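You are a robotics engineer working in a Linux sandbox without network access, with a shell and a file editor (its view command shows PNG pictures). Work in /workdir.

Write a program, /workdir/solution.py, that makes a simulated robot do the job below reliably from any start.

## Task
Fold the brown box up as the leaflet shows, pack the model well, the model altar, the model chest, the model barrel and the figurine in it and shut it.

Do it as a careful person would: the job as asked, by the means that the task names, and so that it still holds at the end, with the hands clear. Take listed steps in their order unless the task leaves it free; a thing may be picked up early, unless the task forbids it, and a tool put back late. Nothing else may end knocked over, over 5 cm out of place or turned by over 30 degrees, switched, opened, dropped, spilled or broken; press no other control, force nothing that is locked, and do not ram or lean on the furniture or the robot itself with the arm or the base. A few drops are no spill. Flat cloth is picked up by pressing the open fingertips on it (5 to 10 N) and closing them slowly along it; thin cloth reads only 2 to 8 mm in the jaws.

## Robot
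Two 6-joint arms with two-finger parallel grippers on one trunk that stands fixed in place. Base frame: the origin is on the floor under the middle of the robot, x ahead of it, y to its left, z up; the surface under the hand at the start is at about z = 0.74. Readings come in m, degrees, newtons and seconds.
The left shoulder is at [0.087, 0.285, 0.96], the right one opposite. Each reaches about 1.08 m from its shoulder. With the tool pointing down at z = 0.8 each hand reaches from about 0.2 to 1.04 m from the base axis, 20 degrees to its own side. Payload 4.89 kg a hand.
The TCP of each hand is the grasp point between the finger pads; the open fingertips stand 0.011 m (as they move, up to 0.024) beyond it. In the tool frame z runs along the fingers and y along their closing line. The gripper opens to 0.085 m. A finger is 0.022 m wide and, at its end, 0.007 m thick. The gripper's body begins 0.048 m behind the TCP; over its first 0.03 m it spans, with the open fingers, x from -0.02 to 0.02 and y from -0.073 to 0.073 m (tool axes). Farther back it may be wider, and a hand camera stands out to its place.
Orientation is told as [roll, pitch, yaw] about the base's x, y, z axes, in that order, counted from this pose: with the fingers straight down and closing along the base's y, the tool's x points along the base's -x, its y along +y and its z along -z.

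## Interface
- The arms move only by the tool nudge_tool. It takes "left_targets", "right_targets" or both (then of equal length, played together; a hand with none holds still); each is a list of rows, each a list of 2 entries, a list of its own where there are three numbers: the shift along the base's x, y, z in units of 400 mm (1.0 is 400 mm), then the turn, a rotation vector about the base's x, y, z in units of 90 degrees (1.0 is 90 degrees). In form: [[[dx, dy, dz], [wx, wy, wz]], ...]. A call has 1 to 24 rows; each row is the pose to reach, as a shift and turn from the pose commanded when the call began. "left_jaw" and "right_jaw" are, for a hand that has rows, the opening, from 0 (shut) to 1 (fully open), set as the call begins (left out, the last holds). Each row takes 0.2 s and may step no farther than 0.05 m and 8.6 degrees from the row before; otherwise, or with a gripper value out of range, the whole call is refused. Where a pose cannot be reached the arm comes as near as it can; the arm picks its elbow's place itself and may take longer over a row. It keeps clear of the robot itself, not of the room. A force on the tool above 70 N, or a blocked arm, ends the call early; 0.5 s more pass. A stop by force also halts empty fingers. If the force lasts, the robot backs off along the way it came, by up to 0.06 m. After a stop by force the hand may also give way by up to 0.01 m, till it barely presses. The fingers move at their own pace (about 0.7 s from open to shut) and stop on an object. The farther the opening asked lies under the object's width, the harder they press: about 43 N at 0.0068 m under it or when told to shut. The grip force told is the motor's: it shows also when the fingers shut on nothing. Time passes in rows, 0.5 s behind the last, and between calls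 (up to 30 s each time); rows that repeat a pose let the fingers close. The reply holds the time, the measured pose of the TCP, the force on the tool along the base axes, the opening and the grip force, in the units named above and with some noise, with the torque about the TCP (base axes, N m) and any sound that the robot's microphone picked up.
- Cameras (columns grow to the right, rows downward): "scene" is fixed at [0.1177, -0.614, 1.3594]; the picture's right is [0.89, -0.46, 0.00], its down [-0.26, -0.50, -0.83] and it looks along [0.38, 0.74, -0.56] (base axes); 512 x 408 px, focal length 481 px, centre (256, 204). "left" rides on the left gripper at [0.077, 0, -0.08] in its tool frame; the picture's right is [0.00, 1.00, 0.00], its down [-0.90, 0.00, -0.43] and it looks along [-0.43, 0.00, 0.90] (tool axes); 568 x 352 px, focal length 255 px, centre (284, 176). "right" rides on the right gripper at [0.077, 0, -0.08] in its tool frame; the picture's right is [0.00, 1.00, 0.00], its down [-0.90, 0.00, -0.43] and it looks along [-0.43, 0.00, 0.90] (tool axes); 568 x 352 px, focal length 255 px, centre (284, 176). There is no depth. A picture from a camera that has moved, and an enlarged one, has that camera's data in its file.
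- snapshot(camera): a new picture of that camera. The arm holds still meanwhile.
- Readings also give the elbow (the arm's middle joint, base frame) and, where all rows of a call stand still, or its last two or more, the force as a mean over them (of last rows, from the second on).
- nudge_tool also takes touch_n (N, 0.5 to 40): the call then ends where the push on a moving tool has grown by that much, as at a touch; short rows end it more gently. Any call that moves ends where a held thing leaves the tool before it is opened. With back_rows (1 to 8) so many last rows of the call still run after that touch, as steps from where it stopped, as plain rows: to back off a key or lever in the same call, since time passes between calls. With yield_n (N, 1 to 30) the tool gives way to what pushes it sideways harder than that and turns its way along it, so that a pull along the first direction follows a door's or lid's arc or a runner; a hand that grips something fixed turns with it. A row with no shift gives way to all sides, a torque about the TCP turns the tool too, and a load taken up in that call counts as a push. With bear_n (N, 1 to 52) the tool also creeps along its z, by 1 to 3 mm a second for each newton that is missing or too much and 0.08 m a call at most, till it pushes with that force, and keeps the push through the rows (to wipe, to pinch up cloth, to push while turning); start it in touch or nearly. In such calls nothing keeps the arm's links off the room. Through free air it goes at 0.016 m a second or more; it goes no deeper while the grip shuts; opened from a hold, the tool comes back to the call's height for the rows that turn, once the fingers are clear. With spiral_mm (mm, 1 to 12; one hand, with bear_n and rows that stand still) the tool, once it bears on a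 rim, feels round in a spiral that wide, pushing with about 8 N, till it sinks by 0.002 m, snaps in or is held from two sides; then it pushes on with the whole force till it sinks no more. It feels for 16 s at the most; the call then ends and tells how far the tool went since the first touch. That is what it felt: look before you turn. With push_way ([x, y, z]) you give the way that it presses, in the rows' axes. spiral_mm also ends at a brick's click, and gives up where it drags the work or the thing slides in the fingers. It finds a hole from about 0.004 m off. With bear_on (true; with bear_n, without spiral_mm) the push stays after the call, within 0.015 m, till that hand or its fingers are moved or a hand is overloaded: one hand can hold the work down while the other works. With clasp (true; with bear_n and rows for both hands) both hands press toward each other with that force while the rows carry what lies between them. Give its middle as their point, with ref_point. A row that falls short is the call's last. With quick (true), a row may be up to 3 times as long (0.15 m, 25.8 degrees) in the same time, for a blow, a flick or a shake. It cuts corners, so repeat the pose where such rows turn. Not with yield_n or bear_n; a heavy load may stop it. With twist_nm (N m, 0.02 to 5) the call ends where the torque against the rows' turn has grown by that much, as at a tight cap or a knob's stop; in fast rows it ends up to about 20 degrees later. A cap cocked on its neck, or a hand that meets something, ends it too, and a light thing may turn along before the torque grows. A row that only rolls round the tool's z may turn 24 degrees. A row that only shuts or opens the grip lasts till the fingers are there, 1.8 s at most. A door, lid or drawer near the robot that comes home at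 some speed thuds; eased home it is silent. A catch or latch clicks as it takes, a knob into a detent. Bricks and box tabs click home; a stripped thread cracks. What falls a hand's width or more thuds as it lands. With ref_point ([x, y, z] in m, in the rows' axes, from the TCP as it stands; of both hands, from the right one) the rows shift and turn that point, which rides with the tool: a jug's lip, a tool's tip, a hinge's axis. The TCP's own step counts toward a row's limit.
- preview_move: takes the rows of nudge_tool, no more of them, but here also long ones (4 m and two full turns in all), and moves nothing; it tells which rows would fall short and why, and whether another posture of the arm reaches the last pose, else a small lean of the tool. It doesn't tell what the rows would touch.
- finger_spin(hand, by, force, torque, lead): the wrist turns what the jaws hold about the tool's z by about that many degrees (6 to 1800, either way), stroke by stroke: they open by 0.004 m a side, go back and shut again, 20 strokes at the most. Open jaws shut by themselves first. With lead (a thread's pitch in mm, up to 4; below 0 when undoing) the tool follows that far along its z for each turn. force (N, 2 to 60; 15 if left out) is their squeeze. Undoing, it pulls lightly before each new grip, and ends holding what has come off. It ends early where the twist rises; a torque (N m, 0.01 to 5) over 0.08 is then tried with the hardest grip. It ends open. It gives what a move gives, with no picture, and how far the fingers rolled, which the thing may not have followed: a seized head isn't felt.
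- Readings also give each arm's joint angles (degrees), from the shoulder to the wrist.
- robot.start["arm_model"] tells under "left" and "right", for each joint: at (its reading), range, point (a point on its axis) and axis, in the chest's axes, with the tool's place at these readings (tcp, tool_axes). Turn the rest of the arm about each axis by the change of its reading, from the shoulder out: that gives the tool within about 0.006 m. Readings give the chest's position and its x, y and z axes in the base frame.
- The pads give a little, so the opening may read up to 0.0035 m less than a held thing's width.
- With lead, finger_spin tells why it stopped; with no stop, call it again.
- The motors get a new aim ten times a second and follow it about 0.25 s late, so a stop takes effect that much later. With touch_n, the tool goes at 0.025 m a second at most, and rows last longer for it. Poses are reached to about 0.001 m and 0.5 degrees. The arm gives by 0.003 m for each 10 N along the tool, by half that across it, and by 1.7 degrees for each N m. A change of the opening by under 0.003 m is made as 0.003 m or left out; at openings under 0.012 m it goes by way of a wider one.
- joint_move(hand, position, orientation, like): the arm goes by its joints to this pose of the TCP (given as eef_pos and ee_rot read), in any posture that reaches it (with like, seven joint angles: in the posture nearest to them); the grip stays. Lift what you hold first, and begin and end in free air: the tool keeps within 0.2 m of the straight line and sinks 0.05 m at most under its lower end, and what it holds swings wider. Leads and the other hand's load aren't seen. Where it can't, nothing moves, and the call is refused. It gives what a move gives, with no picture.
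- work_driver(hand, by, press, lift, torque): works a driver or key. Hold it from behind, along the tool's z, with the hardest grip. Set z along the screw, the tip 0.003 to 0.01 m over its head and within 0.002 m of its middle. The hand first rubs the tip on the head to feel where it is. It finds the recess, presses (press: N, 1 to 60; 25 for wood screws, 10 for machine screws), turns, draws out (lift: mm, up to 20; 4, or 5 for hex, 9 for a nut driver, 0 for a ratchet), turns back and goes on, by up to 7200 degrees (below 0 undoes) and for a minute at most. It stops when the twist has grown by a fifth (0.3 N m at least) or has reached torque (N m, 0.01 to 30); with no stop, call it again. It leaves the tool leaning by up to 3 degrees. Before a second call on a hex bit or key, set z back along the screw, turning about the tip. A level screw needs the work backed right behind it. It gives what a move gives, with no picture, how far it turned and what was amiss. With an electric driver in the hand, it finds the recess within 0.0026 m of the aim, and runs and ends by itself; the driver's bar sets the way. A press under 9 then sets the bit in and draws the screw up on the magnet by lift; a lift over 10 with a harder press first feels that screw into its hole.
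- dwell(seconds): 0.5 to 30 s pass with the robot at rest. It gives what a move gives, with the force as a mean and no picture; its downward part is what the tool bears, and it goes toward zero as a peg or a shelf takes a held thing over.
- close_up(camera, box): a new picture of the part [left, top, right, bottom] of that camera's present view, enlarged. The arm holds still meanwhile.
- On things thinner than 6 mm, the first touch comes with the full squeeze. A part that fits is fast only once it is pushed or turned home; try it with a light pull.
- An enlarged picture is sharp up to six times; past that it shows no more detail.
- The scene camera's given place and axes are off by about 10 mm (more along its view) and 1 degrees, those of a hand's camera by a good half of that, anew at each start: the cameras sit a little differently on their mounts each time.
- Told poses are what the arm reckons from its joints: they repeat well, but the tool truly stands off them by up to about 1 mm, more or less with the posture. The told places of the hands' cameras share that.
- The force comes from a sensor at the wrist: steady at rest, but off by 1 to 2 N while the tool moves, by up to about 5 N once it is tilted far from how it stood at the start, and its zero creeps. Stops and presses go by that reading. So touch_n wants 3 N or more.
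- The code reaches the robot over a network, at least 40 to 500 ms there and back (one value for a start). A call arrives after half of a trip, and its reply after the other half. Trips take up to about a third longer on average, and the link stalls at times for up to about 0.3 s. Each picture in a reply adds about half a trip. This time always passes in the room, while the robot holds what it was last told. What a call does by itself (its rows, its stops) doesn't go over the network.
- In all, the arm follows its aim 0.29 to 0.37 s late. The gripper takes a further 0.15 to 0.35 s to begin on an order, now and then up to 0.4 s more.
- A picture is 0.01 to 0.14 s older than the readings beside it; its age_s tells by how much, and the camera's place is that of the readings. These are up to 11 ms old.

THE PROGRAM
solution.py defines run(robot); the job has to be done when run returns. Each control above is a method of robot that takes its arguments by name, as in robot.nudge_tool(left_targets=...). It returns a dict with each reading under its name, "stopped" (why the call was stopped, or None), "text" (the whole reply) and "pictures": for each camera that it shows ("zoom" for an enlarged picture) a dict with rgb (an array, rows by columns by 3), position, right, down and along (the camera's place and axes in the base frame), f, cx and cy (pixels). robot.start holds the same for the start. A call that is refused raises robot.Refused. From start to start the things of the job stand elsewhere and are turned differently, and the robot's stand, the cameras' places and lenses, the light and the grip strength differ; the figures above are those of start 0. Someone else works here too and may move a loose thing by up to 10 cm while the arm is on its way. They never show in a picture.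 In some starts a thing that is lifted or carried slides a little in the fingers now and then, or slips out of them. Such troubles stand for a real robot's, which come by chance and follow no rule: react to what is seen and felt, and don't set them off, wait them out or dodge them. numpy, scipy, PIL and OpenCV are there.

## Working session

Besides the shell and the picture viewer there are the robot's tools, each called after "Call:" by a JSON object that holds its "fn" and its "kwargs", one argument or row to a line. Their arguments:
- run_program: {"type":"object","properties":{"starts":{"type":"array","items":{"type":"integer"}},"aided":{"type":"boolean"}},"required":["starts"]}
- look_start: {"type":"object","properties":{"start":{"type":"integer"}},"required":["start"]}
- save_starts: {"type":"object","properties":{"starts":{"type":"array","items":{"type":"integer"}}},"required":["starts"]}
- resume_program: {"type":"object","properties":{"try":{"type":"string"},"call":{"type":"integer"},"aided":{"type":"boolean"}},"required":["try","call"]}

Start 0 reads:
time: 0.0
left_eef_pos: [0.5245, 0.3765, 1.0691]
left_ee_rot: [0.1, 0.0, 0.0]
left_force: [0.0, 0.0, 0.0]
left_moment: [0.0, 0.0, 0.0]
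left_opening: 0.0851
left_gripper_force: 0.2
left_joint angles: [-11.3, -5.2, 0.0, 105.8, 100.6, 90.1, -11.3]
left_elbow: [0.024, 0.406, 1.3829]
right_eef_pos: [0.5973, -0.1125, 1.0322]
right_ee_rot: [0.0, 0.0, 0.0]
right_force: [0.0, 0.0, 0.0]
right_moment: [0.0, 0.0, 0.0]
right_opening: 0.0851
right_gripper_force: 0.0
right_joint angles: [17.3, 16.9, 0.0, 86.8, 103.7, 90.0, 17.3]
right_elbow: [0.1759, -0.377, 1.367]
chest position: [-0.0, -0.0001, 0.9601]
chest axes: [[1.0, 0.0, 0.0], [0.0, 1.0, 0.0], [0.0, 0.0, 1.0]]
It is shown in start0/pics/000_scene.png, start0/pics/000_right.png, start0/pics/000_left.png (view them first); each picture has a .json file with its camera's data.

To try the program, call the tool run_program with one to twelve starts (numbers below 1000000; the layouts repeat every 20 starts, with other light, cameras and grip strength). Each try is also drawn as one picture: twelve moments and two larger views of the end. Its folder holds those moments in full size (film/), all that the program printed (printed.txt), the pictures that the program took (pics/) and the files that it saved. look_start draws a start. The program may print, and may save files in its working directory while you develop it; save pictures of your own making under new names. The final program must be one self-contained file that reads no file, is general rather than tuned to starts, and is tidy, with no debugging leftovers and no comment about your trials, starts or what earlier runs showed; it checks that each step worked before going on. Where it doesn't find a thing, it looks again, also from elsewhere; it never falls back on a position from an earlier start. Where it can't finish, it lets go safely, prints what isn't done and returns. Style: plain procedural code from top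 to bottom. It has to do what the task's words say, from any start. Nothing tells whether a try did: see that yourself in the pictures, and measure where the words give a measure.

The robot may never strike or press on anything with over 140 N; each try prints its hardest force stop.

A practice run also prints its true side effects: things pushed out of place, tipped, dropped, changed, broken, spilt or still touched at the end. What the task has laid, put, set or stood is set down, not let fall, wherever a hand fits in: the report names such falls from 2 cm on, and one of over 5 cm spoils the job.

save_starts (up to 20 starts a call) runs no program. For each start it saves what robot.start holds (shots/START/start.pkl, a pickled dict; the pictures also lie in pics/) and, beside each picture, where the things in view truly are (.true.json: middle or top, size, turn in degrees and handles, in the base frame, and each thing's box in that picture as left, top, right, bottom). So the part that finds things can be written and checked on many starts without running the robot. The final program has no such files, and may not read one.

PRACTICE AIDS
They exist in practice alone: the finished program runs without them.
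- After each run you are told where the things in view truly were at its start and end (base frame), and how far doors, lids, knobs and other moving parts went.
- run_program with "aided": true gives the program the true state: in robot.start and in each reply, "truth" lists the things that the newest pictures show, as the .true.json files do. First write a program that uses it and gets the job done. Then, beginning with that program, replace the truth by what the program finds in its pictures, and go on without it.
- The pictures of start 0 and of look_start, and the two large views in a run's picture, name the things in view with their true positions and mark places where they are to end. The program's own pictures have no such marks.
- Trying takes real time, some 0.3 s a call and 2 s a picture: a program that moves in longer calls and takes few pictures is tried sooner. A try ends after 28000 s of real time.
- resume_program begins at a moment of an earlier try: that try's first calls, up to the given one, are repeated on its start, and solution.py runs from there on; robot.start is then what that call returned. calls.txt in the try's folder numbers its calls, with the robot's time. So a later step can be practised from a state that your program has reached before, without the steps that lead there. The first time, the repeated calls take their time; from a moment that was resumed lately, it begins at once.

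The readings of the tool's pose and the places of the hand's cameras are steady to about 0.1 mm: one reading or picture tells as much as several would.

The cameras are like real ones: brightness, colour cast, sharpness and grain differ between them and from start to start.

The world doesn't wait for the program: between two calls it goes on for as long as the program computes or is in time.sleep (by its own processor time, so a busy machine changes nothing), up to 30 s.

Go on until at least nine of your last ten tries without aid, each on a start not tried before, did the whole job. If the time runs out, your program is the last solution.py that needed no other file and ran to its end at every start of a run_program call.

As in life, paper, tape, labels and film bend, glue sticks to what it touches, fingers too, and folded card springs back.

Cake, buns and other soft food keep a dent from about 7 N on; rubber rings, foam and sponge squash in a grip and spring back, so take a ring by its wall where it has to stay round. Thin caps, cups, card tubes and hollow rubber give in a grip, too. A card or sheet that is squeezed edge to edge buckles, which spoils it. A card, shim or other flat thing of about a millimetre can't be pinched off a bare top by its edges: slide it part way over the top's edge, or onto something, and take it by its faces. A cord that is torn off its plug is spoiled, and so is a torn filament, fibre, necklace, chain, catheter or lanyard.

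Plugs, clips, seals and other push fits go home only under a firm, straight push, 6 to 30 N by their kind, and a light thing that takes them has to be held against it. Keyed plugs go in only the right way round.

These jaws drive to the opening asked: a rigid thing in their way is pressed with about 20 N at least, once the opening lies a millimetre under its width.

```bash
cd /workdir; ls -laR . | head -50; cat start0/pics/*.json; nproc; free -g; python3 -V
```

```text
.:
total 16
drwxr-xr-x  4 agent agent 4096 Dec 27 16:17 .
drwxr-xr-x 22 root  root  4096 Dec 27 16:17 ..
drwxr-xr-x  2 agent agent 4096 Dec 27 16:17 pics
drwxr-xr-x  3 agent agent 4096 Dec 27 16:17 start0

./pics:
total 8
drwxr-xr-x 2 agent agent 4096 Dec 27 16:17 .
drwxr-xr-x 4 agent agent 4096 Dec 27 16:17 ..

./start0:
total 12
drwxr-xr-x 3 agent agent 4096 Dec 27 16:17 .
drwxr-xr-x 4 agent agent 4096 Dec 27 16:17 ..
drwxr-xr-x 2 agent agent 4096 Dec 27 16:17 pics

./start0/pics:
total 988
drwxr-xr-x 2 agent agent   4096 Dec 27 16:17 .
drwxr-xr-x 3 agent agent   4096 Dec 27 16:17 ..
-rw-r--r-- 1 agent agent    192 Jan  1  1970 000_left.json
-rw-r--r-- 1 agent agent 297158 Jan  1  1970 000_left.png
-rw-r--r-- 1 agent agent    198 Jan  1  1970 000_right.json
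-rw-r--r-- 1 agent agent 296176 Jan  1  1970 000_right.png
-rw-r--r-- 1 agent agent    196 Jan  1  1970 000_scene.json
-rw-r--r-- 1 agent agent 390753 Jan  1  1970 000_scene.png
{"position": [0.4484, 0.3771, 1.1487], "right": [0.0003, 1.0, 0.0013], "down": [0.902, -0.0008, 0.4316], "along": [0.4316, 0.001, -0.902], "f": 254.9, "cx": 284.0, "cy": 176.0, "age_s": 0.039}{"position": [0.5213, -0.1133, 1.1107], "right": [0.0004, 1.0, -0.0005], "down": [0.9018, -0.0002, 0.4322], "along": [0.4322, -0.0006, -0.9018], "f": 254.9, "cx": 284.0, "cy": 176.0, "age_s": 0.033}{"position": [0.1177, -0.614, 1.3594], "right": [0.8903, -0.4554, 0.0], "down": [-0.2562, -0.5009, -0.8267], "along": [0.3765, 0.736, -0.5626], "f": 480.7, "cx": 256.0, "cy": 204.0, "age_s": 0.07}2
               total        used        free      shared  buff/cache   available
Mem:               3           0           3           0           0           3
Swap:              0           0           0
Python 3.13.15
```

View /workdir/start0/pics/000_scene.png

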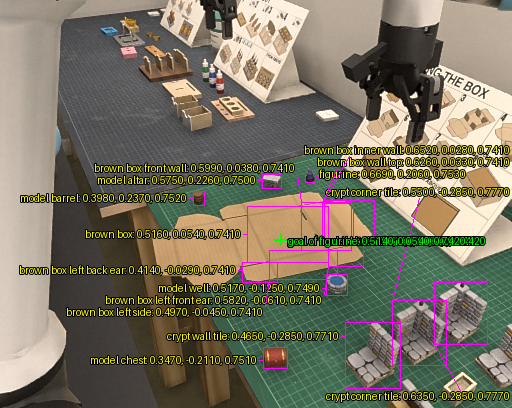

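View /workdir/start0/pics/000_right.png

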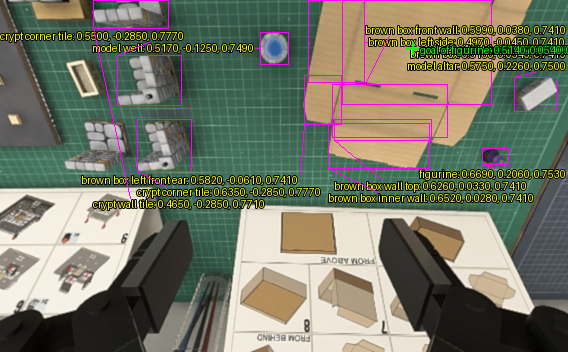

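View /workdir/start0/pics/000_left.png

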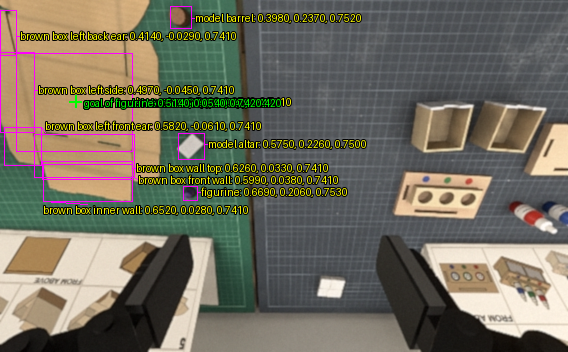

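Call:
{"fn": "save_starts", "kwargs": {
  "starts": [0,1,2,3,4,5,6,7,8,9,10,11,12,13,14,15,16,17,18,19]
}}

```text
shots/0: start.pkl, pics/000_scene.true.json, pics/000_right.true.json, pics/000_left.true.json
shots/1: start.pkl, pics/000_scene.true.json, pics/000_right.true.json, pics/000_left.true.json
shots/2: start.pkl, pics/000_scene.true.json, pics/000_right.true.json, pics/000_left.true.json
shots/3: start.pkl, pics/000_scene.true.json, pics/000_right.true.json, pics/000_left.true.json
shots/4: start.pkl, pics/000_scene.true.json, pics/000_right.true.json, pics/000_left.true.json
shots/5: start.pkl, pics/000_scene.true.json, pics/000_right.true.json, pics/000_left.true.json
shots/6: start.pkl, pics/000_scene.true.json, pics/000_right.true.json, pics/000_left.true.json
shots/7: start.pkl, pics/000_scene.true.json, pics/000_right.true.json, pics/000_left.true.json
shots/8: start.pkl, pics/000_scene.true.json, pics/000_right.true.json, pics/000_left.true.json
shots/9: start.pkl, pics/000_scene.true.json, pics/000_right.true.json, pics/000_left.true.json
shots/10: start.pkl, pics/000_scene.true.json, pics/000_right.true.json, pics/000_left.true.json
shots/11: start.pkl, pics/000_scene.true.json, pics/000_right.true.json, pics/000_left.true.json
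shots/12: start.pkl, pics/000_scene.true.json, pics/000_right.true.json, pics/000_left.true.json
shots/13: start.pkl, pics/000_scene.true.json, pics/000_right.true.json, pics/000_left.true.json
shots/14: start.pkl, pics/000_scene.true.json, pics/000_right.true.json, pics/000_left.true.json
shots/15: start.pkl, pics/000_scene.true.json, pics/000_right.true.json, pics/000_left.true.json
shots/16: start.pkl, pics/000_scene.true.json, pics/000_right.true.json, pics/000_left.true.json
shots/17: start.pkl, pics/000_scene.true.json, pics/000_right.true.json, pics/000_left.true.json
shots/18: start.pkl, pics/000_scene.true.json, pics/000_right.true.json, pics/000_left.true.json
shots/19: start.pkl, pics/000_scene.true.json, pics/000_right.true.json, pics/000_left.true.json
```

```bash
cd /workdir; ls -R shots/0; for c in scene right left; do python3 -c "
import json
d=json.load(open('shots/0/pics/000_$c.true.json'))
print(type(d))
for x in (d if isinstance(d,list) else d.items()): print(x)
"; done; python3 -c "
import pickle
d=pickle.load(open('shots/0/start.pkl','rb'))
for k,v in d.items():
    if k!='pictures': print(k,v)
"; pip list 2>/dev/null
```

```text
shots/0:
pics
start.pkl

shots/0/pics:
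000_left.json
000_left.png
000_left.true.json
000_right.json
000_right.png
000_right.true.json
000_scene.json
000_scene.png
000_scene.true.json
<class 'dict'>
('time_s', 0.0)
('things', [{'name': 'brown box', 'centre': [0.516, 0.054, 0.741], 'size': [0.152, 0.121, 0.002], 'yaw': 79.0, 'tilt': 0, 'foot_top_z': [0.74, 0.742], 'box': [247, 206, 328, 262]}, {'name': 'model well', 'centre': [0.517, -0.125, 0.749], 'size': [0.035, 0.035, 0.018], 'yaw': -27.0, 'tilt': 0, 'foot_top_z': [0.74, 0.758], 'box': [326, 274, 347, 295]}, {'name': 'brown box inside', 'top': [0.514, 0.054, 0.742], 'size': [0.126, 0.086], 'yaw': 79.0}, {'name': 'model altar', 'centre': [0.575, 0.226, 0.75], 'size': [0.038, 0.023, 0.021], 'yaw': 132.0, 'tilt': 0, 'foot_top_z': [0.74, 0.761], 'box': [262, 174, 281, 188]}, {'name': 'model chest', 'centre': [0.347, -0.211, 0.751], 'size': [0.032, 0.022, 0.022], 'yaw': -22.0, 'tilt': 0, 'foot_top_z': [0.74, 0.762], 'box': [263, 347, 287, 368]}, {'name': 'model barrel', 'centre': [0.398, 0.237, 0.752], 'size': [0.024, 0.024, 0.024], 'yaw': -105.0, 'tilt': 0, 'foot_top_z': [0.74, 0.764], 'box': [193, 191, 204, 205]}, {'name': 'figurine', 'centre': [0.669, 0.206, 0.753], 'size': [0.023, 0.023, 0.026], 'yaw': 120.0, 'tilt': 0, 'foot_top_z': [0.74, 0.766], 'box': [305, 169, 315, 182]}, {'name': 'brown box left front ear', 'centre': [0.582, -0.061, 0.741], 'handles': [[0.606, -0.055, 0.741]], 'moves': 'turns', 'axis': [-0.19, -0.98, 0.0], 'pivot': [0.553, -0.056, 0.741], 'now': -0.0, 'shut_open': [90.0, 0.0], 'box': [328, 245, 363, 266]}, {'name': 'brown box left side', 'centre': [0.497, -0.045, 0.741], 'moves': 'turns', 'axis': [-0.98, 0.19, 0.0], 'pivot': [0.501, -0.021, 0.741], 'now': -0.0, 'shut_open': [90.0, 0.0], 'box': [269, 250, 337, 279]}, {'name': 'crypt corner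 tile', 'centre': [0.635, -0.285, 0.777], 'size': [0.051, 0.051, 0.074], 'yaw': -84.0, 'tilt': 0, 'foot_top_z': [0.74, 0.814], 'box': [434, 282, 487, 344]}, {'name': 'crypt corner tile', 'centre': [0.55, -0.285, 0.777], 'size': [0.051, 0.051, 0.074], 'yaw': -86.0, 'tilt': 0, 'foot_top_z': [0.74, 0.814], 'box': [392, 300, 446, 365]}, {'name': 'brown box wall top', 'centre': [0.626, 0.033, 0.741], 'moves': 'turns', 'axis': [-0.19, -0.98, 0.0], 'pivot': [0.623, 0.034, 0.741], 'now': -0.0, 'shut_open': [90.0, 0.0], 'box': [322, 203, 353, 244]}, {'name': 'brown box front wall', 'centre': [0.599, 0.038, 0.741], 'moves': 'turns', 'axis': [-0.19, -0.98, 0.0], 'pivot': [0.575, 0.043, 0.741], 'now': -0.0, 'shut_open': [90.0, 0.0], 'box': [301, 202, 351, 250]}, {'name': 'brown box inner wall', 'centre': [0.652, 0.028, 0.741], 'handles': [[0.668, 0.025, 0.741]], 'moves': 'turns', 'axis': [-0.19, -0.98, 0.0], 'pivot': [0.628, 0.033, 0.741], 'now': -0.0, 'shut_open': [90.0, 0.0], 'box': [324, 200, 374, 244]}, {'name': 'crypt wall tile', 'centre': [0.465, -0.285, 0.771], 'size': [0.051, 0.051, 0.063], 'yaw': -87.0, 'tilt': 0, 'foot_top_z': [0.74, 0.803], 'box': [345, 322, 400, 388]}, {'name': 'brown box left back ear', 'centre': [0.414, -0.029, 0.741], 'handles': [[0.396, -0.015, 0.741]], 'moves': 'turns', 'axis': [0.19, 0.98, 0.0], 'pivot': [0.44, -0.035, 0.741], 'now': 0.0, 'shut_open': [90.0, 0.0], 'box': [242, 262, 277, 282]}])
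<class 'dict'>
('time_s', 0.0)
('things', [{'name': 'brown box', 'centre': [0.516, 0.054, 0.741], 'size': [0.152, 0.121, 0.002], 'yaw': 79.0, 'tilt': 0, 'foot_top_z': [0.74, 0.742], 'box': [342, 0, 491, 104]}, {'name': 'model well', 'centre': [0.517, -0.125, 0.749], 'size': [0.035, 0.035, 0.018], 'yaw': -27.0, 'tilt': 0, 'foot_top_z': [0.74, 0.758], 'box': [260, 32, 288, 64]}, {'name': 'brown box inside', 'top': [0.514, 0.054, 0.742], 'size': [0.126, 0.086], 'yaw': 79.0}, {'name': 'model altar', 'centre': [0.575, 0.226, 0.75], 'size': [0.038, 0.023, 0.021], 'yaw': 132.0, 'tilt': 0, 'foot_top_z': [0.74, 0.761], 'box': [514, 77, 557, 111]}, {'name': 'model chest', 'centre': [0.347, -0.211, 0.751], 'size': [0.032, 0.022, 0.022], 'yaw': -22.0, 'tilt': 0, 'foot_top_z': [0.74, 0.762]}, {'name': 'model barrel', 'centre': [0.398, 0.237, 0.752], 'size': [0.024, 0.024, 0.024], 'yaw': -105.0, 'tilt': 0, 'foot_top_z': [0.74, 0.764]}, {'name': 'figurine', 'centre': [0.669, 0.206, 0.753], 'size': [0.023, 0.023, 0.026], 'yaw': 120.0, 'tilt': 0, 'foot_top_z': [0.74, 0.766], 'box': [482, 148, 508, 164]}, {'name': 'brown box left front ear', 'centre': [0.582, -0.061, 0.741], 'handles': [[0.606, -0.055, 0.741]], 'moves': 'turns', 'axis': [-0.19, -0.98, 0.0], 'pivot': [0.553, -0.056, 0.741], 'now': -0.0, 'shut_open': [90.0, 0.0], 'box': [304, 75, 341, 124]}, {'name': 'brown box left side', 'centre': [0.497, -0.045, 0.741], 'moves': 'turns', 'axis': [-0.98, 0.19, 0.0], 'pivot': [0.501, -0.021, 0.741], 'now': -0.0, 'shut_open': [90.0, 0.0], 'box': [308, 0, 364, 82]}, {'name': 'crypt corner tile', 'centre': [0.635, -0.285, 0.777], 'size': [0.051, 0.051, 0.074], 'yaw': -84.0, 'tilt': 0, 'foot_top_z': [0.74, 0.814], 'box': [137, 119, 191, 171]}, {'name': 'crypt corner tile', 'centre': [0.55, -0.285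, 0.777], 'size': [0.051, 0.051, 0.074], 'yaw': -86.0, 'tilt': 0, 'foot_top_z': [0.74, 0.814], 'box': [117, 55, 181, 105]}, {'name': 'brown box wall top', 'centre': [0.626, 0.033, 0.741], 'moves': 'turns', 'axis': [-0.19, -0.98, 0.0], 'pivot': [0.623, 0.034, 0.741], 'now': -0.0, 'shut_open': [90.0, 0.0], 'box': [334, 119, 431, 140]}, {'name': 'brown box front wall', 'centre': [0.599, 0.038, 0.741], 'moves': 'turns', 'axis': [-0.19, -0.98, 0.0], 'pivot': [0.575, 0.043, 0.741], 'now': -0.0, 'shut_open': [90.0, 0.0], 'box': [332, 84, 447, 137]}, {'name': 'brown box inner wall', 'centre': [0.652, 0.028, 0.741], 'handles': [[0.668, 0.025, 0.741]], 'moves': 'turns', 'axis': [-0.19, -0.98, 0.0], 'pivot': [0.628, 0.033, 0.741], 'now': -0.0, 'shut_open': [90.0, 0.0], 'box': [328, 123, 429, 168]}, {'name': 'crypt wall tile', 'centre': [0.465, -0.285, 0.771], 'size': [0.051, 0.051, 0.063], 'yaw': -87.0, 'tilt': 0, 'foot_top_z': [0.74, 0.803], 'box': [93, 0, 168, 28]}, {'name': 'brown box left back ear', 'centre': [0.414, -0.029, 0.741], 'handles': [[0.396, -0.015, 0.741]], 'moves': 'turns', 'axis': [0.19, 0.98, 0.0], 'pivot': [0.44, -0.035, 0.741], 'now': 0.0, 'shut_open': [90.0, 0.0]}])
<class 'dict'>
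('time_s', 0.0)
('things', [{'name': 'brown box', 'centre': [0.516, 0.054, 0.741], 'size': [0.152, 0.121, 0.002], 'yaw': 79.0, 'tilt': 0, 'foot_top_z': [0.74, 0.742], 'box': [16, 53, 132, 151]}, {'name': 'model well', 'centre': [0.517, -0.125, 0.749], 'size': [0.035, 0.035, 0.018], 'yaw': -27.0, 'tilt': 0, 'foot_top_z': [0.74, 0.758]}, {'name': 'brown box inside', 'top': [0.514, 0.054, 0.742], 'size': [0.126, 0.086], 'yaw': 79.0}, {'name': 'model altar', 'centre': [0.575, 0.226, 0.75], 'size': [0.038, 0.023, 0.021], 'yaw': 132.0, 'tilt': 0, 'foot_top_z': [0.74, 0.761], 'box': [178, 133, 204, 159]}, {'name': 'model chest', 'centre': [0.347, -0.211, 0.751], 'size': [0.032, 0.022, 0.022], 'yaw': -22.0, 'tilt': 0, 'foot_top_z': [0.74, 0.762]}, {'name': 'model barrel', 'centre': [0.398, 0.237, 0.752], 'size': [0.024, 0.024, 0.024], 'yaw': -105.0, 'tilt': 0, 'foot_top_z': [0.74, 0.764], 'box': [170, 6, 191, 28]}, {'name': 'figurine', 'centre': [0.669, 0.206, 0.753], 'size': [0.023, 0.023, 0.026], 'yaw': 120.0, 'tilt': 0, 'foot_top_z': [0.74, 0.766], 'box': [183, 186, 197, 200]}, {'name': 'brown box left front ear', 'centre': [0.582, -0.061, 0.741], 'handles': [[0.606, -0.055, 0.741]], 'moves': 'turns', 'axis': [-0.19, -0.98, 0.0], 'pivot': [0.553, -0.056, 0.741], 'now': -0.0, 'shut_open': [90.0, 0.0], 'box': [4, 127, 41, 165]}, {'name': 'brown box left side', 'centre': [0.497, -0.045, 0.741], 'moves': 'turns', 'axis': [-0.98, 0.19, 0.0], 'pivot': [0.501, -0.021, 0.741], 'now': -0.0, 'shut_open': [90.0, 0.0], 'box': [0, 52, 34, 132]}, {'name': 'crypt corner tile', 'centre': [0.635, -0.285, 0.777], 'size': [0.051, 0.051, 0.074], 'yaw': -84.0, 'tilt': 0, 'foot_top_z': [0.74, 0.814]}, {'name': 'crypt corner tile', 'centre': [0.55, -0.285, 0.777], 'size': [0.051, 0.051, 0.074], 'yaw':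 -86.0, 'tilt': 0, 'foot_top_z': [0.74, 0.814]}, {'name': 'brown box wall top', 'centre': [0.626, 0.033, 0.741], 'moves': 'turns', 'axis': [-0.19, -0.98, 0.0], 'pivot': [0.623, 0.034, 0.741], 'now': -0.0, 'shut_open': [90.0, 0.0], 'box': [42, 161, 132, 179]}, {'name': 'brown box front wall', 'centre': [0.599, 0.038, 0.741], 'moves': 'turns', 'axis': [-0.19, -0.98, 0.0], 'pivot': [0.575, 0.043, 0.741], 'now': -0.0, 'shut_open': [90.0, 0.0], 'box': [34, 134, 134, 177]}, {'name': 'brown box inner wall', 'centre': [0.652, 0.028, 0.741], 'handles': [[0.668, 0.025, 0.741]], 'moves': 'turns', 'axis': [-0.19, -0.98, 0.0], 'pivot': [0.628, 0.033, 0.741], 'now': -0.0, 'shut_open': [90.0, 0.0], 'box': [43, 164, 132, 201]}, {'name': 'crypt wall tile', 'centre': [0.465, -0.285, 0.771], 'size': [0.051, 0.051, 0.063], 'yaw': -87.0, 'tilt': 0, 'foot_top_z': [0.74, 0.803]}, {'name': 'brown box left back ear', 'centre': [0.414, -0.029, 0.741], 'handles': [[0.396, -0.015, 0.741]], 'moves': 'turns', 'axis': [0.19, 0.98, 0.0], 'pivot': [0.44, -0.035, 0.741], 'now': 0.0, 'shut_open': [90.0, 0.0], 'box': [0, 10, 16, 55]}])
stopped None
text time: 0.0
left_eef_pos: [0.5245, 0.3765, 1.0691]
left_ee_rot: [0.1, 0.0, 0.0]
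left_force: [0.0, 0.0, 0.0]
left_moment: [0.0, 0.0, 0.0]
left_opening: 0.0851
left_gripper_force: 0.2
left_joint angles: [-11.3, -5.2, 0.0, 105.8, 100.6, 90.1, -11.3]
left_elbow: [0.024, 0.406, 1.3829]
right_eef_pos: [0.5973, -0.1125, 1.0322]
right_ee_rot: [0.0, 0.0, 0.0]
right_force: [0.0, 0.0, 0.0]
right_moment: [0.0, 0.0, 0.0]
right_opening: 0.0851
right_gripper_force: 0.0
right_joint angles: [17.3, 16.9, 0.0, 86.8, 103.7, 90.0, 17.3]
right_elbow: [0.1759, -0.377, 1.367]
chest position: [-0.0, -0.0001, 0.9601]
chest axes: [[1.0, 0.0, 0.0], [0.0, 1.0, 0.0], [0.0, 0.0, 1.0]]
time 0.0
left_eef_pos [0.5245, 0.3765, 1.0691]
left_ee_rot [0.1, 0.0, 0.0]
left_force [0.0, 0.0, 0.0]
left_moment [0.0, 0.0, 0.0]
left_opening 0.0851
left_gripper_force 0.2
left_joint angles [-11.3, -5.2, 0.0, 105.8, 100.6, 90.1, -11.3]
left_elbow [0.024, 0.406, 1.3829]
right_eef_pos [0.5973, -0.1125, 1.0322]
right_ee_rot [0.0, 0.0, 0.0]
right_force [0.0, 0.0, 0.0]
right_moment [0.0, 0.0, 0.0]
right_opening 0.0851
right_gripper_force 0.0
right_joint angles [17.3, 16.9, 0.0, 86.8, 103.7, 90.0, 17.3]
right_elbow [0.1759, -0.377, 1.367]
chest position [-0.0, -0.0001, 0.9601]
chest axes [[1.0, 0.0, 0.0], [0.0, 1.0, 0.0], [0.0, 0.0, 1.0]]
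arm_model {'left': {'at': [-11.3, -5.2, 0.0, 105.81, 100.65, 90.08, -11.28], 'range': [[-170.0, 170.0], [-95.0, 112.0], [0.0, 0.0], [2.0, 164.0], [-66.0, 273.0], [-170.0, 170.0], [-175.0, 175.0]], 'point': [[0.06, 0.42, 0.0], [0.0871, 0.2847, 0.0], [0.0871, 0.2847, 0.0], [0.0236, 0.4056, 0.4233], [0.4014, 0.4811, 0.3511], [0.4263, 0.3566, 0.3511], [0.5244, 0.3763, 0.2511]], 'axis': [[0.0, 0.0, -1.0], [-0.196, 0.9806, 0.0], [0.0, 0.0, 0.0], [-0.196, 0.9806, 0.0], [0.196, -0.9806, 0.0], [0.9806, 0.196, 0.0006], [-0.0003, -0.0016, 1.0]], 'slides': [False, False, False, False, False, False, False], 'tcp': [0.5245, 0.3765, 0.1091], 'tool_axes': [[-1.0, -0.0003, -0.0003], [-0.0003, 1.0, 0.0016], [0.0003, 0.0016, -1.0]]}, 'right': {'at': [17.29, 16.88, 0.0, 86.81, 103.72, 90.01, 17.28], 'range': [[-170.0, 170.0], [-95.0, 112.0], [0.0, 0.0], [2.0, 164.0], [-66.0, 273.0], [-170.0, 170.0], [-175.0, 175.0]], 'point': [[0.06, -0.42, 0.0], [0.019, -0.2882, 0.0], [0.019, -0.2882, 0.0], [0.1757, -0.3767, 0.4067], [0.5394, -0.2635, 0.314], [0.5016, -0.1422, 0.314], [0.5972, -0.1125, 0.214]], 'axis': [[0.0, 0.0, 1.0], [-0.2972, 0.9548, 0.0], [0.0, 0.0, 0.0], [-0.2972, 0.9548, 0.0], [0.2972, -0.9548, 0.0], [-0.9548, -0.2972, -0.0007], [0.0007, 0.0, -1.0]], 'slides': [False, False, False, False, False, False, False], 'tcp': [0.5973, -0.1125, 0.072], 'tool_axes': [[-1.0, -0.0001, -0.0007], [-0.0001, 1.0, 0.0], [0.0007, 0.0, -1.0]]}}
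```

```bash
cd /workdir; python3 -c "
import json,glob
for s in range(20):
    T={}
    for c in ['scene','right','left']:
        for t in json.load(open(f'shots/{s}/pics/000_{c}.true.json'))['things']:
            T.setdefault(t['name'],t)
    print(s)
    for n,t in T.items():
        if n.startswith('brown box ') and 'inside' not in n: continue
        print('   ',n,t.get('centre',t.get('top')),t.get('size'),t.get('yaw'))
    print('    parts:',[n[10:] for n in T if n.startswith('brown box ')])
"
python3 -c "
from PIL import Image
for k,c in enumerate(['scene']):
  for g in range(2):
    W=Image.new('RGB',(512*4,408*3))
    for i in range(10):
        W.paste(Image.open(f'shots/{g*10+i}/pics/000_{c}.png'),((i%4)*512,(i//4)*408))
    W.save(f'/tmp/m{g}.png')
"; python3 -c "import mujoco" ; python3 -c "import cv2,scipy,numpy;print(cv2.__version__,scipy.__version__,numpy.__version__)"; python3 -c "import matplotlib"
```

```text
0
    brown box [0.516, 0.054, 0.741] [0.152, 0.121, 0.002] 79.0
    model well [0.517, -0.125, 0.749] [0.035, 0.035, 0.018] -27.0
    brown box inside [0.514, 0.054, 0.742] [0.126, 0.086] 79.0
    model altar [0.575, 0.226, 0.75] [0.038, 0.023, 0.021] 132.0
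    model chest [0.347, -0.211, 0.751] [0.032, 0.022, 0.022] -22.0
    model barrel [0.398, 0.237, 0.752] [0.024, 0.024, 0.024] -105.0
    figurine [0.669, 0.206, 0.753] [0.023, 0.023, 0.026] 120.0
    crypt corner tile [0.635, -0.285, 0.777] [0.051, 0.051, 0.074] -84.0
    crypt wall tile [0.465, -0.285, 0.771] [0.051, 0.051, 0.063] -87.0
    parts: ['inside', 'left front ear', 'left side', 'wall top', 'front wall', 'inner wall', 'left back ear']
1
    brown box [0.594, 0.084, 0.741] [0.152, 0.121, 0.002] 63.0
    model well [0.481, -0.155, 0.749] [0.035, 0.035, 0.018] -96.0
    brown box inside [0.593, 0.085, 0.742] [0.126, 0.086] 63.0
    model altar [0.651, 0.261, 0.75] [0.038, 0.023, 0.021] 118.0
    model chest [0.49, -0.067, 0.751] [0.032, 0.022, 0.022] 153.0
    model barrel [0.581, 0.27, 0.752] [0.024, 0.024, 0.024] 125.0
    figurine [0.729, 0.249, 0.753] [0.023, 0.023, 0.026] 137.0
    crypt corner tile [0.6, -0.285, 0.777] [0.051, 0.051, 0.074] -86.0
    crypt wall tile [0.515, -0.285, 0.771] [0.051, 0.051, 0.063] -87.0
    model plank door [0.515, -0.375, 0.769] [0.05, 0.011, 0.05] -90.0
    parts: ['inside', 'left front ear', 'left side', 'left back ear', 'right back ear', 'right lid wing']
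2
    brown box [0.547, 0.012, 0.741] [0.152, 0.121, 0.002] 67.0
    model well [0.407, -0.216, 0.749] [0.035, 0.035, 0.018] 84.0
    brown box inside [0.545, 0.013, 0.742] [0.126, 0.086] 67.0
    model altar [0.494, 0.204, 0.75] [0.038, 0.023, 0.021] -81.0
    model chest [0.45, -0.142, 0.751] [0.032, 0.022, 0.022] -168.0
    model barrel [0.733, 0.199, 0.752] [0.024, 0.024, 0.024] 120.0
    figurine [0.712, 0.138, 0.753] [0.023, 0.023, 0.026] 133.0
    crypt corner tile [0.6, -0.335, 0.777] [0.051, 0.051, 0.074] -86.0
    crypt wall tile [0.515, -0.335, 0.771] [0.051, 0.051, 0.063] -87.0
    model plank door [0.515, -0.425, 0.769] [0.05, 0.011, 0.05] -90.0
    model tomb [0.6, -0.425, 0.749] [0.024, 0.042, 0.018] -82.0
    door holder [0.515, -0.425, 0.751] [0.056, 0.036, 0.022] -90.0
    parts: ['inside', 'left front ear', 'left side']
3
    brown box [0.647, -0.097, 0.741] [0.152, 0.121, 0.002] 105.0
    model well [0.605, -0.311, 0.749] [0.035, 0.035, 0.018] 136.0
    brown box inside [0.646, -0.097, 0.742] [0.126, 0.086] 105.0
    model altar [0.697, 0.108, 0.75] [0.038, 0.023, 0.021] -73.0
    model chest [0.454, -0.293, 0.751] [0.032, 0.022, 0.022] 118.0
    model barrel [0.617, 0.073, 0.752] [0.024, 0.024, 0.024] -60.0
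    figurine [0.379, 0.052, 0.753] [0.023, 0.023, 0.026] 121.0
    crypt corner tile [0.6, -0.435, 0.777] [0.051, 0.051, 0.074] -86.0
    crypt wall tile [0.515, -0.435, 0.771] [0.051, 0.051, 0.063] -87.0
    model plank door [0.515, -0.525, 0.769] [0.05, 0.011, 0.05] -90.0
    parts: ['inside', 'right side', 'right front ear', 'right back ear', 'left back ear', 'left side']
4
    brown box [0.536, -0.048, 0.741] [0.152, 0.121, 0.002] -96.0
    model well [0.466, -0.22, 0.749] [0.035, 0.035, 0.018] 74.0
    brown box inside [0.538, -0.048, 0.742] [0.126, 0.086] -96.0
    model altar [0.702, 0.112, 0.75] [0.038, 0.023, 0.021] -170.0
    model chest [0.698, -0.25, 0.751] [0.032, 0.022, 0.022] -126.0
    model barrel [0.76, 0.11, 0.752] [0.024, 0.024, 0.024] 173.0
    figurine [0.67, 0.176, 0.753] [0.023, 0.023, 0.026] -166.0
    crypt wall tile [0.565, -0.385, 0.771] [0.051, 0.051, 0.063] -87.0
    crypt corner tile [0.65, -0.385, 0.777] [0.051, 0.051, 0.074] -86.0
    parts: ['inside', 'left side', 'left back ear', 'left front ear', 'right back ear', 'left lid wing', 'right side', 'right lid wing']
5
    brown box [0.578, -0.104, 0.741] [0.152, 0.121, 0.002] -69.0
    model well [0.548, -0.331, 0.749] [0.035, 0.035, 0.018] -179.0
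    brown box inside [0.58, -0.104, 0.742] [0.126, 0.086] -69.0
    model altar [0.68, 0.117, 0.75] [0.038, 0.023, 0.021] -89.0
    model chest [0.658, -0.291, 0.751] [0.032, 0.022, 0.022] 99.0
    model barrel [0.581, 0.069, 0.752] [0.024, 0.024, 0.024] -54.0
    figurine [0.451, 0.069, 0.753] [0.023, 0.023, 0.026] -71.0
    crypt corner tile [0.65, -0.435, 0.777] [0.051, 0.051, 0.074] -86.0
    crypt wall tile [0.565, -0.435, 0.771] [0.051, 0.051, 0.063] -87.0
    model plank door [0.565, -0.525, 0.769] [0.05, 0.011, 0.05] -90.0
    parts: ['inside', 'left back ear', 'left lid wing', 'left side', 'right front ear', 'right side']
6
    brown box [0.501, -0.07, 0.741] [0.152, 0.121, 0.002] -58.0
    model well [0.579, -0.284, 0.749] [0.035, 0.035, 0.018] 62.0
    brown box inside [0.502, -0.07, 0.742] [0.126, 0.086] -58.0
    model altar [0.5, 0.147, 0.75] [0.038, 0.023, 0.021] -132.0
    model chest [0.414, -0.311, 0.751] [0.032, 0.022, 0.022] 3.0
    model barrel [0.429, 0.131, 0.752] [0.024, 0.024, 0.024] 83.0
    figurine [0.664, 0.167, 0.753] [0.023, 0.023, 0.026] -47.0
    crypt corner tile [0.6, -0.385, 0.777] [0.051, 0.051, 0.074] -86.0
    crypt wall tile [0.515, -0.385, 0.771] [0.051, 0.051, 0.063] -87.0
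    model plank door [0.515, -0.475, 0.769] [0.05, 0.011, 0.05] -90.0
    parts: ['inside', 'left lid wing', 'lid flap', 'right side', 'right front ear', 'lid']
7
    brown box [0.477, 0.096, 0.741] [0.152, 0.121, 0.002] -102.0
    model well [0.434, -0.139, 0.749] [0.035, 0.035, 0.018] -95.0
    brown box inside [0.479, 0.096, 0.742] [0.126, 0.086] -102.0
    model altar [0.761, 0.22, 0.75] [0.038, 0.023, 0.021] -129.0
    model chest [0.482, -0.082, 0.751] [0.032, 0.022, 0.022] -1.0
    model barrel [0.545, 0.249, 0.752] [0.024, 0.024, 0.024] 110.0
    figurine [0.42, 0.268, 0.753] [0.023, 0.023, 0.026] -58.0
    crypt corner tile [0.6, -0.285, 0.777] [0.051, 0.051, 0.074] -86.0
    crypt wall tile [0.515, -0.285, 0.771] [0.051, 0.051, 0.063] -87.0
    model plank door [0.515, -0.375, 0.769] [0.05, 0.011, 0.05] -90.0
    model tomb [0.6, -0.375, 0.749] [0.024, 0.042, 0.018] -82.0
    door holder [0.515, -0.375, 0.751] [0.056, 0.036, 0.022] -90.0
    parts: ['inside', 'right lid wing', 'right back ear']
8
    brown box [0.621, -0.19, 0.741] [0.152, 0.121, 0.002] -34.0
    model well [0.452, -0.244, 0.749] [0.035, 0.035, 0.018] 83.0
    brown box inside [0.621, -0.189, 0.742] [0.126, 0.086] -34.0
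    model altar [0.762, 0.098, 0.75] [0.038, 0.023, 0.021] 126.0
    model chest [0.466, -0.343, 0.751] [0.032, 0.022, 0.022] -169.0
    model barrel [0.458, -0.024, 0.752] [0.024, 0.024, 0.024] 78.0
    figurine [0.498, 0.112, 0.753] [0.023, 0.023, 0.026] -105.0
    crypt wall tile [0.565, -0.435, 0.771] [0.051, 0.051, 0.063] -87.0
    crypt corner tile [0.65, -0.435, 0.777] [0.051, 0.051, 0.074] -86.0
    model plank door [0.565, -0.525, 0.769] [0.05, 0.011, 0.05] -90.0
    parts: ['inside', 'inner wall', 'wall top', 'front wall', 'left lid wing', 'right front ear', 'left back ear']
9
    brown box [0.446, -0.066, 0.741] [0.152, 0.121, 0.002] -112.0
    model well [0.544, -0.304, 0.749] [0.035, 0.035, 0.018] -109.0
    brown box inside [0.448, -0.067, 0.742] [0.126, 0.086] -112.0
    model altar [0.536, 0.089, 0.75] [0.038, 0.023, 0.021] -68.0
    model chest [0.407, -0.355, 0.751] [0.032, 0.022, 0.022] 31.0
    model barrel [0.341, 0.114, 0.752] [0.024, 0.024, 0.024] -135.0
    figurine [0.602, 0.05, 0.753] [0.023, 0.023, 0.026] 177.0
    crypt corner tile [0.635, -0.435, 0.777] [0.051, 0.051, 0.074] -84.0
    art brush [0.912, -0.395, 0.866] [0.225, 0.009, 0.01] 159.0
    crypt wall tile [0.635, -0.525, 0.771] [0.051, 0.051, 0.063] -95.0
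    model tomb [0.55, -0.525, 0.749] [0.024, 0.042, 0.018] -82.0
    parts: ['inside']
10
    brown box [0.48, -0.096, 0.741] [0.152, 0.121, 0.002] -115.0
    model well [0.502, -0.302, 0.749] [0.035, 0.035, 0.018] -145.0
    brown box inside [0.481, -0.097, 0.742] [0.126, 0.086] -115.0
    model altar [0.648, 0.119, 0.75] [0.038, 0.023, 0.021] 12.0
    model chest [0.626, -0.336, 0.751] [0.032, 0.022, 0.022] 25.0
    model barrel [0.48, 0.1, 0.752] [0.024, 0.024, 0.024] 59.0
    figurine [0.416, 0.115, 0.753] [0.023, 0.023, 0.026] -14.0
    crypt corner tile [0.6, -0.435, 0.777] [0.051, 0.051, 0.074] -86.0
    crypt wall tile [0.515, -0.435, 0.771] [0.051, 0.051, 0.063] -87.0
    model plank door [0.515, -0.525, 0.769] [0.05, 0.011, 0.05] -90.0
    model tomb [0.6, -0.525, 0.749] [0.024, 0.042, 0.018] -82.0
    door holder [0.515, -0.525, 0.751] [0.056, 0.036, 0.022] -90.0
    parts: ['inside', 'right lid wing', 'left side']
11
    brown box [0.559, -0.001, 0.741] [0.152, 0.121, 0.002] -115.0
    model well [0.391, -0.117, 0.749] [0.035, 0.035, 0.018] 74.0
    brown box inside [0.56, -0.002, 0.742] [0.126, 0.086] -115.0
    model altar [0.495, 0.236, 0.75] [0.038, 0.023, 0.021] -123.0
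    model chest [0.529, -0.175, 0.751] [0.032, 0.022, 0.022] 167.0
    model barrel [0.668, 0.18, 0.752] [0.024, 0.024, 0.024] -36.0
    figurine [0.631, 0.255, 0.753] [0.023, 0.023, 0.026] -120.0
    crypt corner tile [0.6, -0.285, 0.777] [0.051, 0.051, 0.074] -86.0
    crypt wall tile [0.515, -0.285, 0.771] [0.051, 0.051, 0.063] -87.0
    parts: ['inside', 'left front ear', 'right side', 'right back ear', 'left side', 'back wall', 'right front ear', 'right lid wing']
12
    brown box [0.568, -0.011, 0.741] [0.152, 0.121, 0.002] 86.0
    model well [0.494, -0.21, 0.749] [0.035, 0.035, 0.018] 79.0
    brown box inside [0.567, -0.01, 0.742] [0.126, 0.086] 86.0
    model altar [0.536, 0.187, 0.75] [0.038, 0.023, 0.021] 179.0
    model chest [0.415, -0.211, 0.751] [0.032, 0.022, 0.022] -147.0
    model barrel [0.512, 0.237, 0.752] [0.024, 0.024, 0.024] 99.0
    figurine [0.355, 0.213, 0.753] [0.023, 0.023, 0.026] 34.0
    crypt corner tile [0.55, -0.285, 0.777] [0.051, 0.051, 0.074] -86.0
    crypt wall tile [0.465, -0.285, 0.771] [0.051, 0.051, 0.063] -87.0
    model plank door [0.465, -0.375, 0.769] [0.05, 0.011, 0.05] -90.0
    parts: ['inside', 'right side', 'right back ear', 'left side', 'left back ear', 'right front ear']
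13
    brown box [0.511, 0.152, 0.741] [0.152, 0.121, 0.002] -71.0
    model well [0.351, -0.032, 0.749] [0.035, 0.035, 0.018] -153.0
    brown box inside [0.512, 0.152, 0.742] [0.126, 0.086] -71.0
    model altar [0.336, 0.327, 0.75] [0.038, 0.023, 0.021] -100.0
    model chest [0.36, -0.107, 0.751] [0.032, 0.022, 0.022] 177.0
    model barrel [0.429, 0.302, 0.752] [0.024, 0.024, 0.024] -136.0
    figurine [0.337, 0.229, 0.753] [0.023, 0.023, 0.026] -127.0
    small caddy drawer [0.54, 0.665, 0.761] [0.058, 0.066, 0.042] -86.0
    crypt corner tile [0.55, -0.235, 0.777] [0.051, 0.051, 0.074] -86.0
    crypt wall tile [0.465, -0.235, 0.771] [0.051, 0.051, 0.063] -87.0
    parts: ['inside', 'right side', 'right front ear', 'right back ear', 'front wall', 'right lid wing']
14
    brown box [0.456, 0.006, 0.741] [0.152, 0.121, 0.002] -96.0
    model well [0.52, -0.2, 0.749] [0.035, 0.035, 0.018] 171.0
    brown box inside [0.458, 0.006, 0.742] [0.126, 0.086] -96.0
    model altar [0.506, 0.186, 0.75] [0.038, 0.023, 0.021] -98.0
    model chest [0.415, -0.205, 0.751] [0.032, 0.022, 0.022] -67.0
    model barrel [0.656, 0.189, 0.752] [0.024, 0.024, 0.024] 124.0
    figurine [0.39, 0.186, 0.753] [0.023, 0.023, 0.026] -100.0
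    crypt corner tile [0.635, -0.335, 0.777] [0.051, 0.051, 0.074] -84.0
    crypt wall tile [0.465, -0.335, 0.771] [0.051, 0.051, 0.063] -87.0
    art brush [0.912, -0.295, 0.866] [0.225, 0.009, 0.01] 159.0
    parts: ['inside', 'right lid wing', 'right back ear', 'lid', 'lid flap', 'right side']
15
    brown box [0.607, -0.003, 0.741] [0.152, 0.121, 0.002] -113.0
    model well [0.632, -0.248, 0.749] [0.035, 0.035, 0.018] -12.0
    brown box inside [0.608, -0.004, 0.742] [0.126, 0.086] -113.0
    model altar [0.768, 0.135, 0.75] [0.038, 0.023, 0.021] 102.0
    model chest [0.494, -0.245, 0.751] [0.032, 0.022, 0.022] 53.0
    model barrel [0.63, 0.175, 0.752] [0.024, 0.024, 0.024] 55.0
    figurine [0.694, 0.178, 0.753] [0.023, 0.023, 0.026] 172.0
    crypt wall tile [0.565, -0.335, 0.771] [0.051, 0.051, 0.063] -87.0
    crypt corner tile [0.65, -0.335, 0.777] [0.051, 0.051, 0.074] -86.0
    model plank door [0.565, -0.425, 0.769] [0.05, 0.011, 0.05] -90.0
    door holder [0.565, -0.425, 0.751] [0.056, 0.036, 0.022] -90.0
    parts: ['inside', 'left side', 'left front ear', 'left back ear', 'right back ear']
16
    brown box [0.508, -0.077, 0.741] [0.152, 0.121, 0.002] -102.0
    model well [0.38, -0.223, 0.749] [0.035, 0.035, 0.018] 74.0
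    brown box inside [0.51, -0.077, 0.742] [0.126, 0.086] -102.0
    model altar [0.519, 0.095, 0.75] [0.038, 0.023, 0.021] -34.0
    model chest [0.449, -0.242, 0.751] [0.032, 0.022, 0.022] 43.0
    model barrel [0.44, 0.099, 0.752] [0.024, 0.024, 0.024] 127.0
    figurine [0.368, 0.093, 0.753] [0.023, 0.023, 0.026] -156.0
    crypt corner tile [0.635, -0.385, 0.777] [0.051, 0.051, 0.074] -84.0
    crypt wall tile [0.635, -0.475, 0.771] [0.051, 0.051, 0.063] -95.0
    model tomb [0.55, -0.475, 0.749] [0.024, 0.042, 0.018] -82.0
    model plank door [0.465, -0.475, 0.769] [0.05, 0.011, 0.05] -90.0
    art brush [0.913, -0.363, 0.866] [0.225, 0.009, 0.01] -152.0
    door holder [0.465, -0.475, 0.751] [0.056, 0.036, 0.022] -90.0
    parts: ['inside']
17
    brown box [0.527, 0.038, 0.741] [0.152, 0.121, 0.002] -101.0
    model well [0.613, -0.151, 0.749] [0.035, 0.035, 0.018] -42.0
    brown box inside [0.528, 0.038, 0.742] [0.126, 0.086] -101.0
    model altar [0.442, 0.309, 0.75] [0.038, 0.023, 0.021] -3.0
    model chest [0.477, -0.158, 0.751] [0.032, 0.022, 0.022] 64.0
    model barrel [0.642, 0.289, 0.752] [0.024, 0.024, 0.024] 79.0
    figurine [0.748, 0.255, 0.753] [0.023, 0.023, 0.026] 106.0
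    crypt wall tile [0.515, -0.235, 0.771] [0.051, 0.051, 0.063] -87.0
    crypt corner tile [0.6, -0.235, 0.777] [0.051, 0.051, 0.074] -86.0
    model plank door [0.515, -0.325, 0.769] [0.05, 0.011, 0.05] -90.0
    door holder [0.515, -0.325, 0.751] [0.056, 0.036, 0.022] -90.0
    model tomb [0.6, -0.325, 0.749] [0.024, 0.042, 0.018] -82.0
    parts: ['inside', 'right back ear', 'right side', 'right front ear']
18
    brown box [0.594, 0.046, 0.741] [0.152, 0.121, 0.002] -82.0
    model well [0.463, -0.072, 0.749] [0.035, 0.035, 0.018] 29.0
    brown box inside [0.595, 0.047, 0.742] [0.126, 0.086] -82.0
    model altar [0.569, 0.237, 0.75] [0.038, 0.023, 0.021] -108.0
    model chest [0.61, -0.157, 0.751] [0.032, 0.022, 0.022] 63.0
    model barrel [0.489, 0.268, 0.752] [0.024, 0.024, 0.024] -171.0
    figurine [0.656, 0.225, 0.753] [0.023, 0.023, 0.026] -54.0
    crypt wall tile [0.565, -0.235, 0.771] [0.051, 0.051, 0.063] -87.0
    crypt corner tile [0.65, -0.235, 0.777] [0.051, 0.051, 0.074] -86.0
    model plank door [0.565, -0.325, 0.769] [0.05, 0.011, 0.05] -90.0
    door holder [0.565, -0.325, 0.751] [0.056, 0.036, 0.022] -90.0
    parts: ['inside', 'left side', 'right front ear', 'left front ear', 'right side', 'left back ear']
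19
    brown box [0.473, -0.027, 0.741] [0.152, 0.121, 0.002] -64.0
    model well [0.491, -0.312, 0.749] [0.035, 0.035, 0.018] 64.0
    brown box inside [0.474, -0.027, 0.742] [0.126, 0.086] -64.0
    model altar [0.501, 0.175, 0.75] [0.038, 0.023, 0.021] -22.0
    model chest [0.625, -0.277, 0.751] [0.032, 0.022, 0.022] -161.0
    model barrel [0.758, 0.08, 0.752] [0.024, 0.024, 0.024] 86.0
    figurine [0.72, 0.161, 0.753] [0.023, 0.023, 0.026] -112.0
    crypt corner tile [0.6, -0.385, 0.777] [0.051, 0.051, 0.074] -86.0
    parts: ['inside', 'left lid wing', 'left back ear', 'lid', 'back wall', 'left side', 'lid flap', 'right lid wing']
4.12.0 1.16.1 2.3.5Traceback (most recent call last):
  File "<string>", line 1, in <module>
    import matplotlib
ModuleNotFoundError: No module named 'matplotlib'
```

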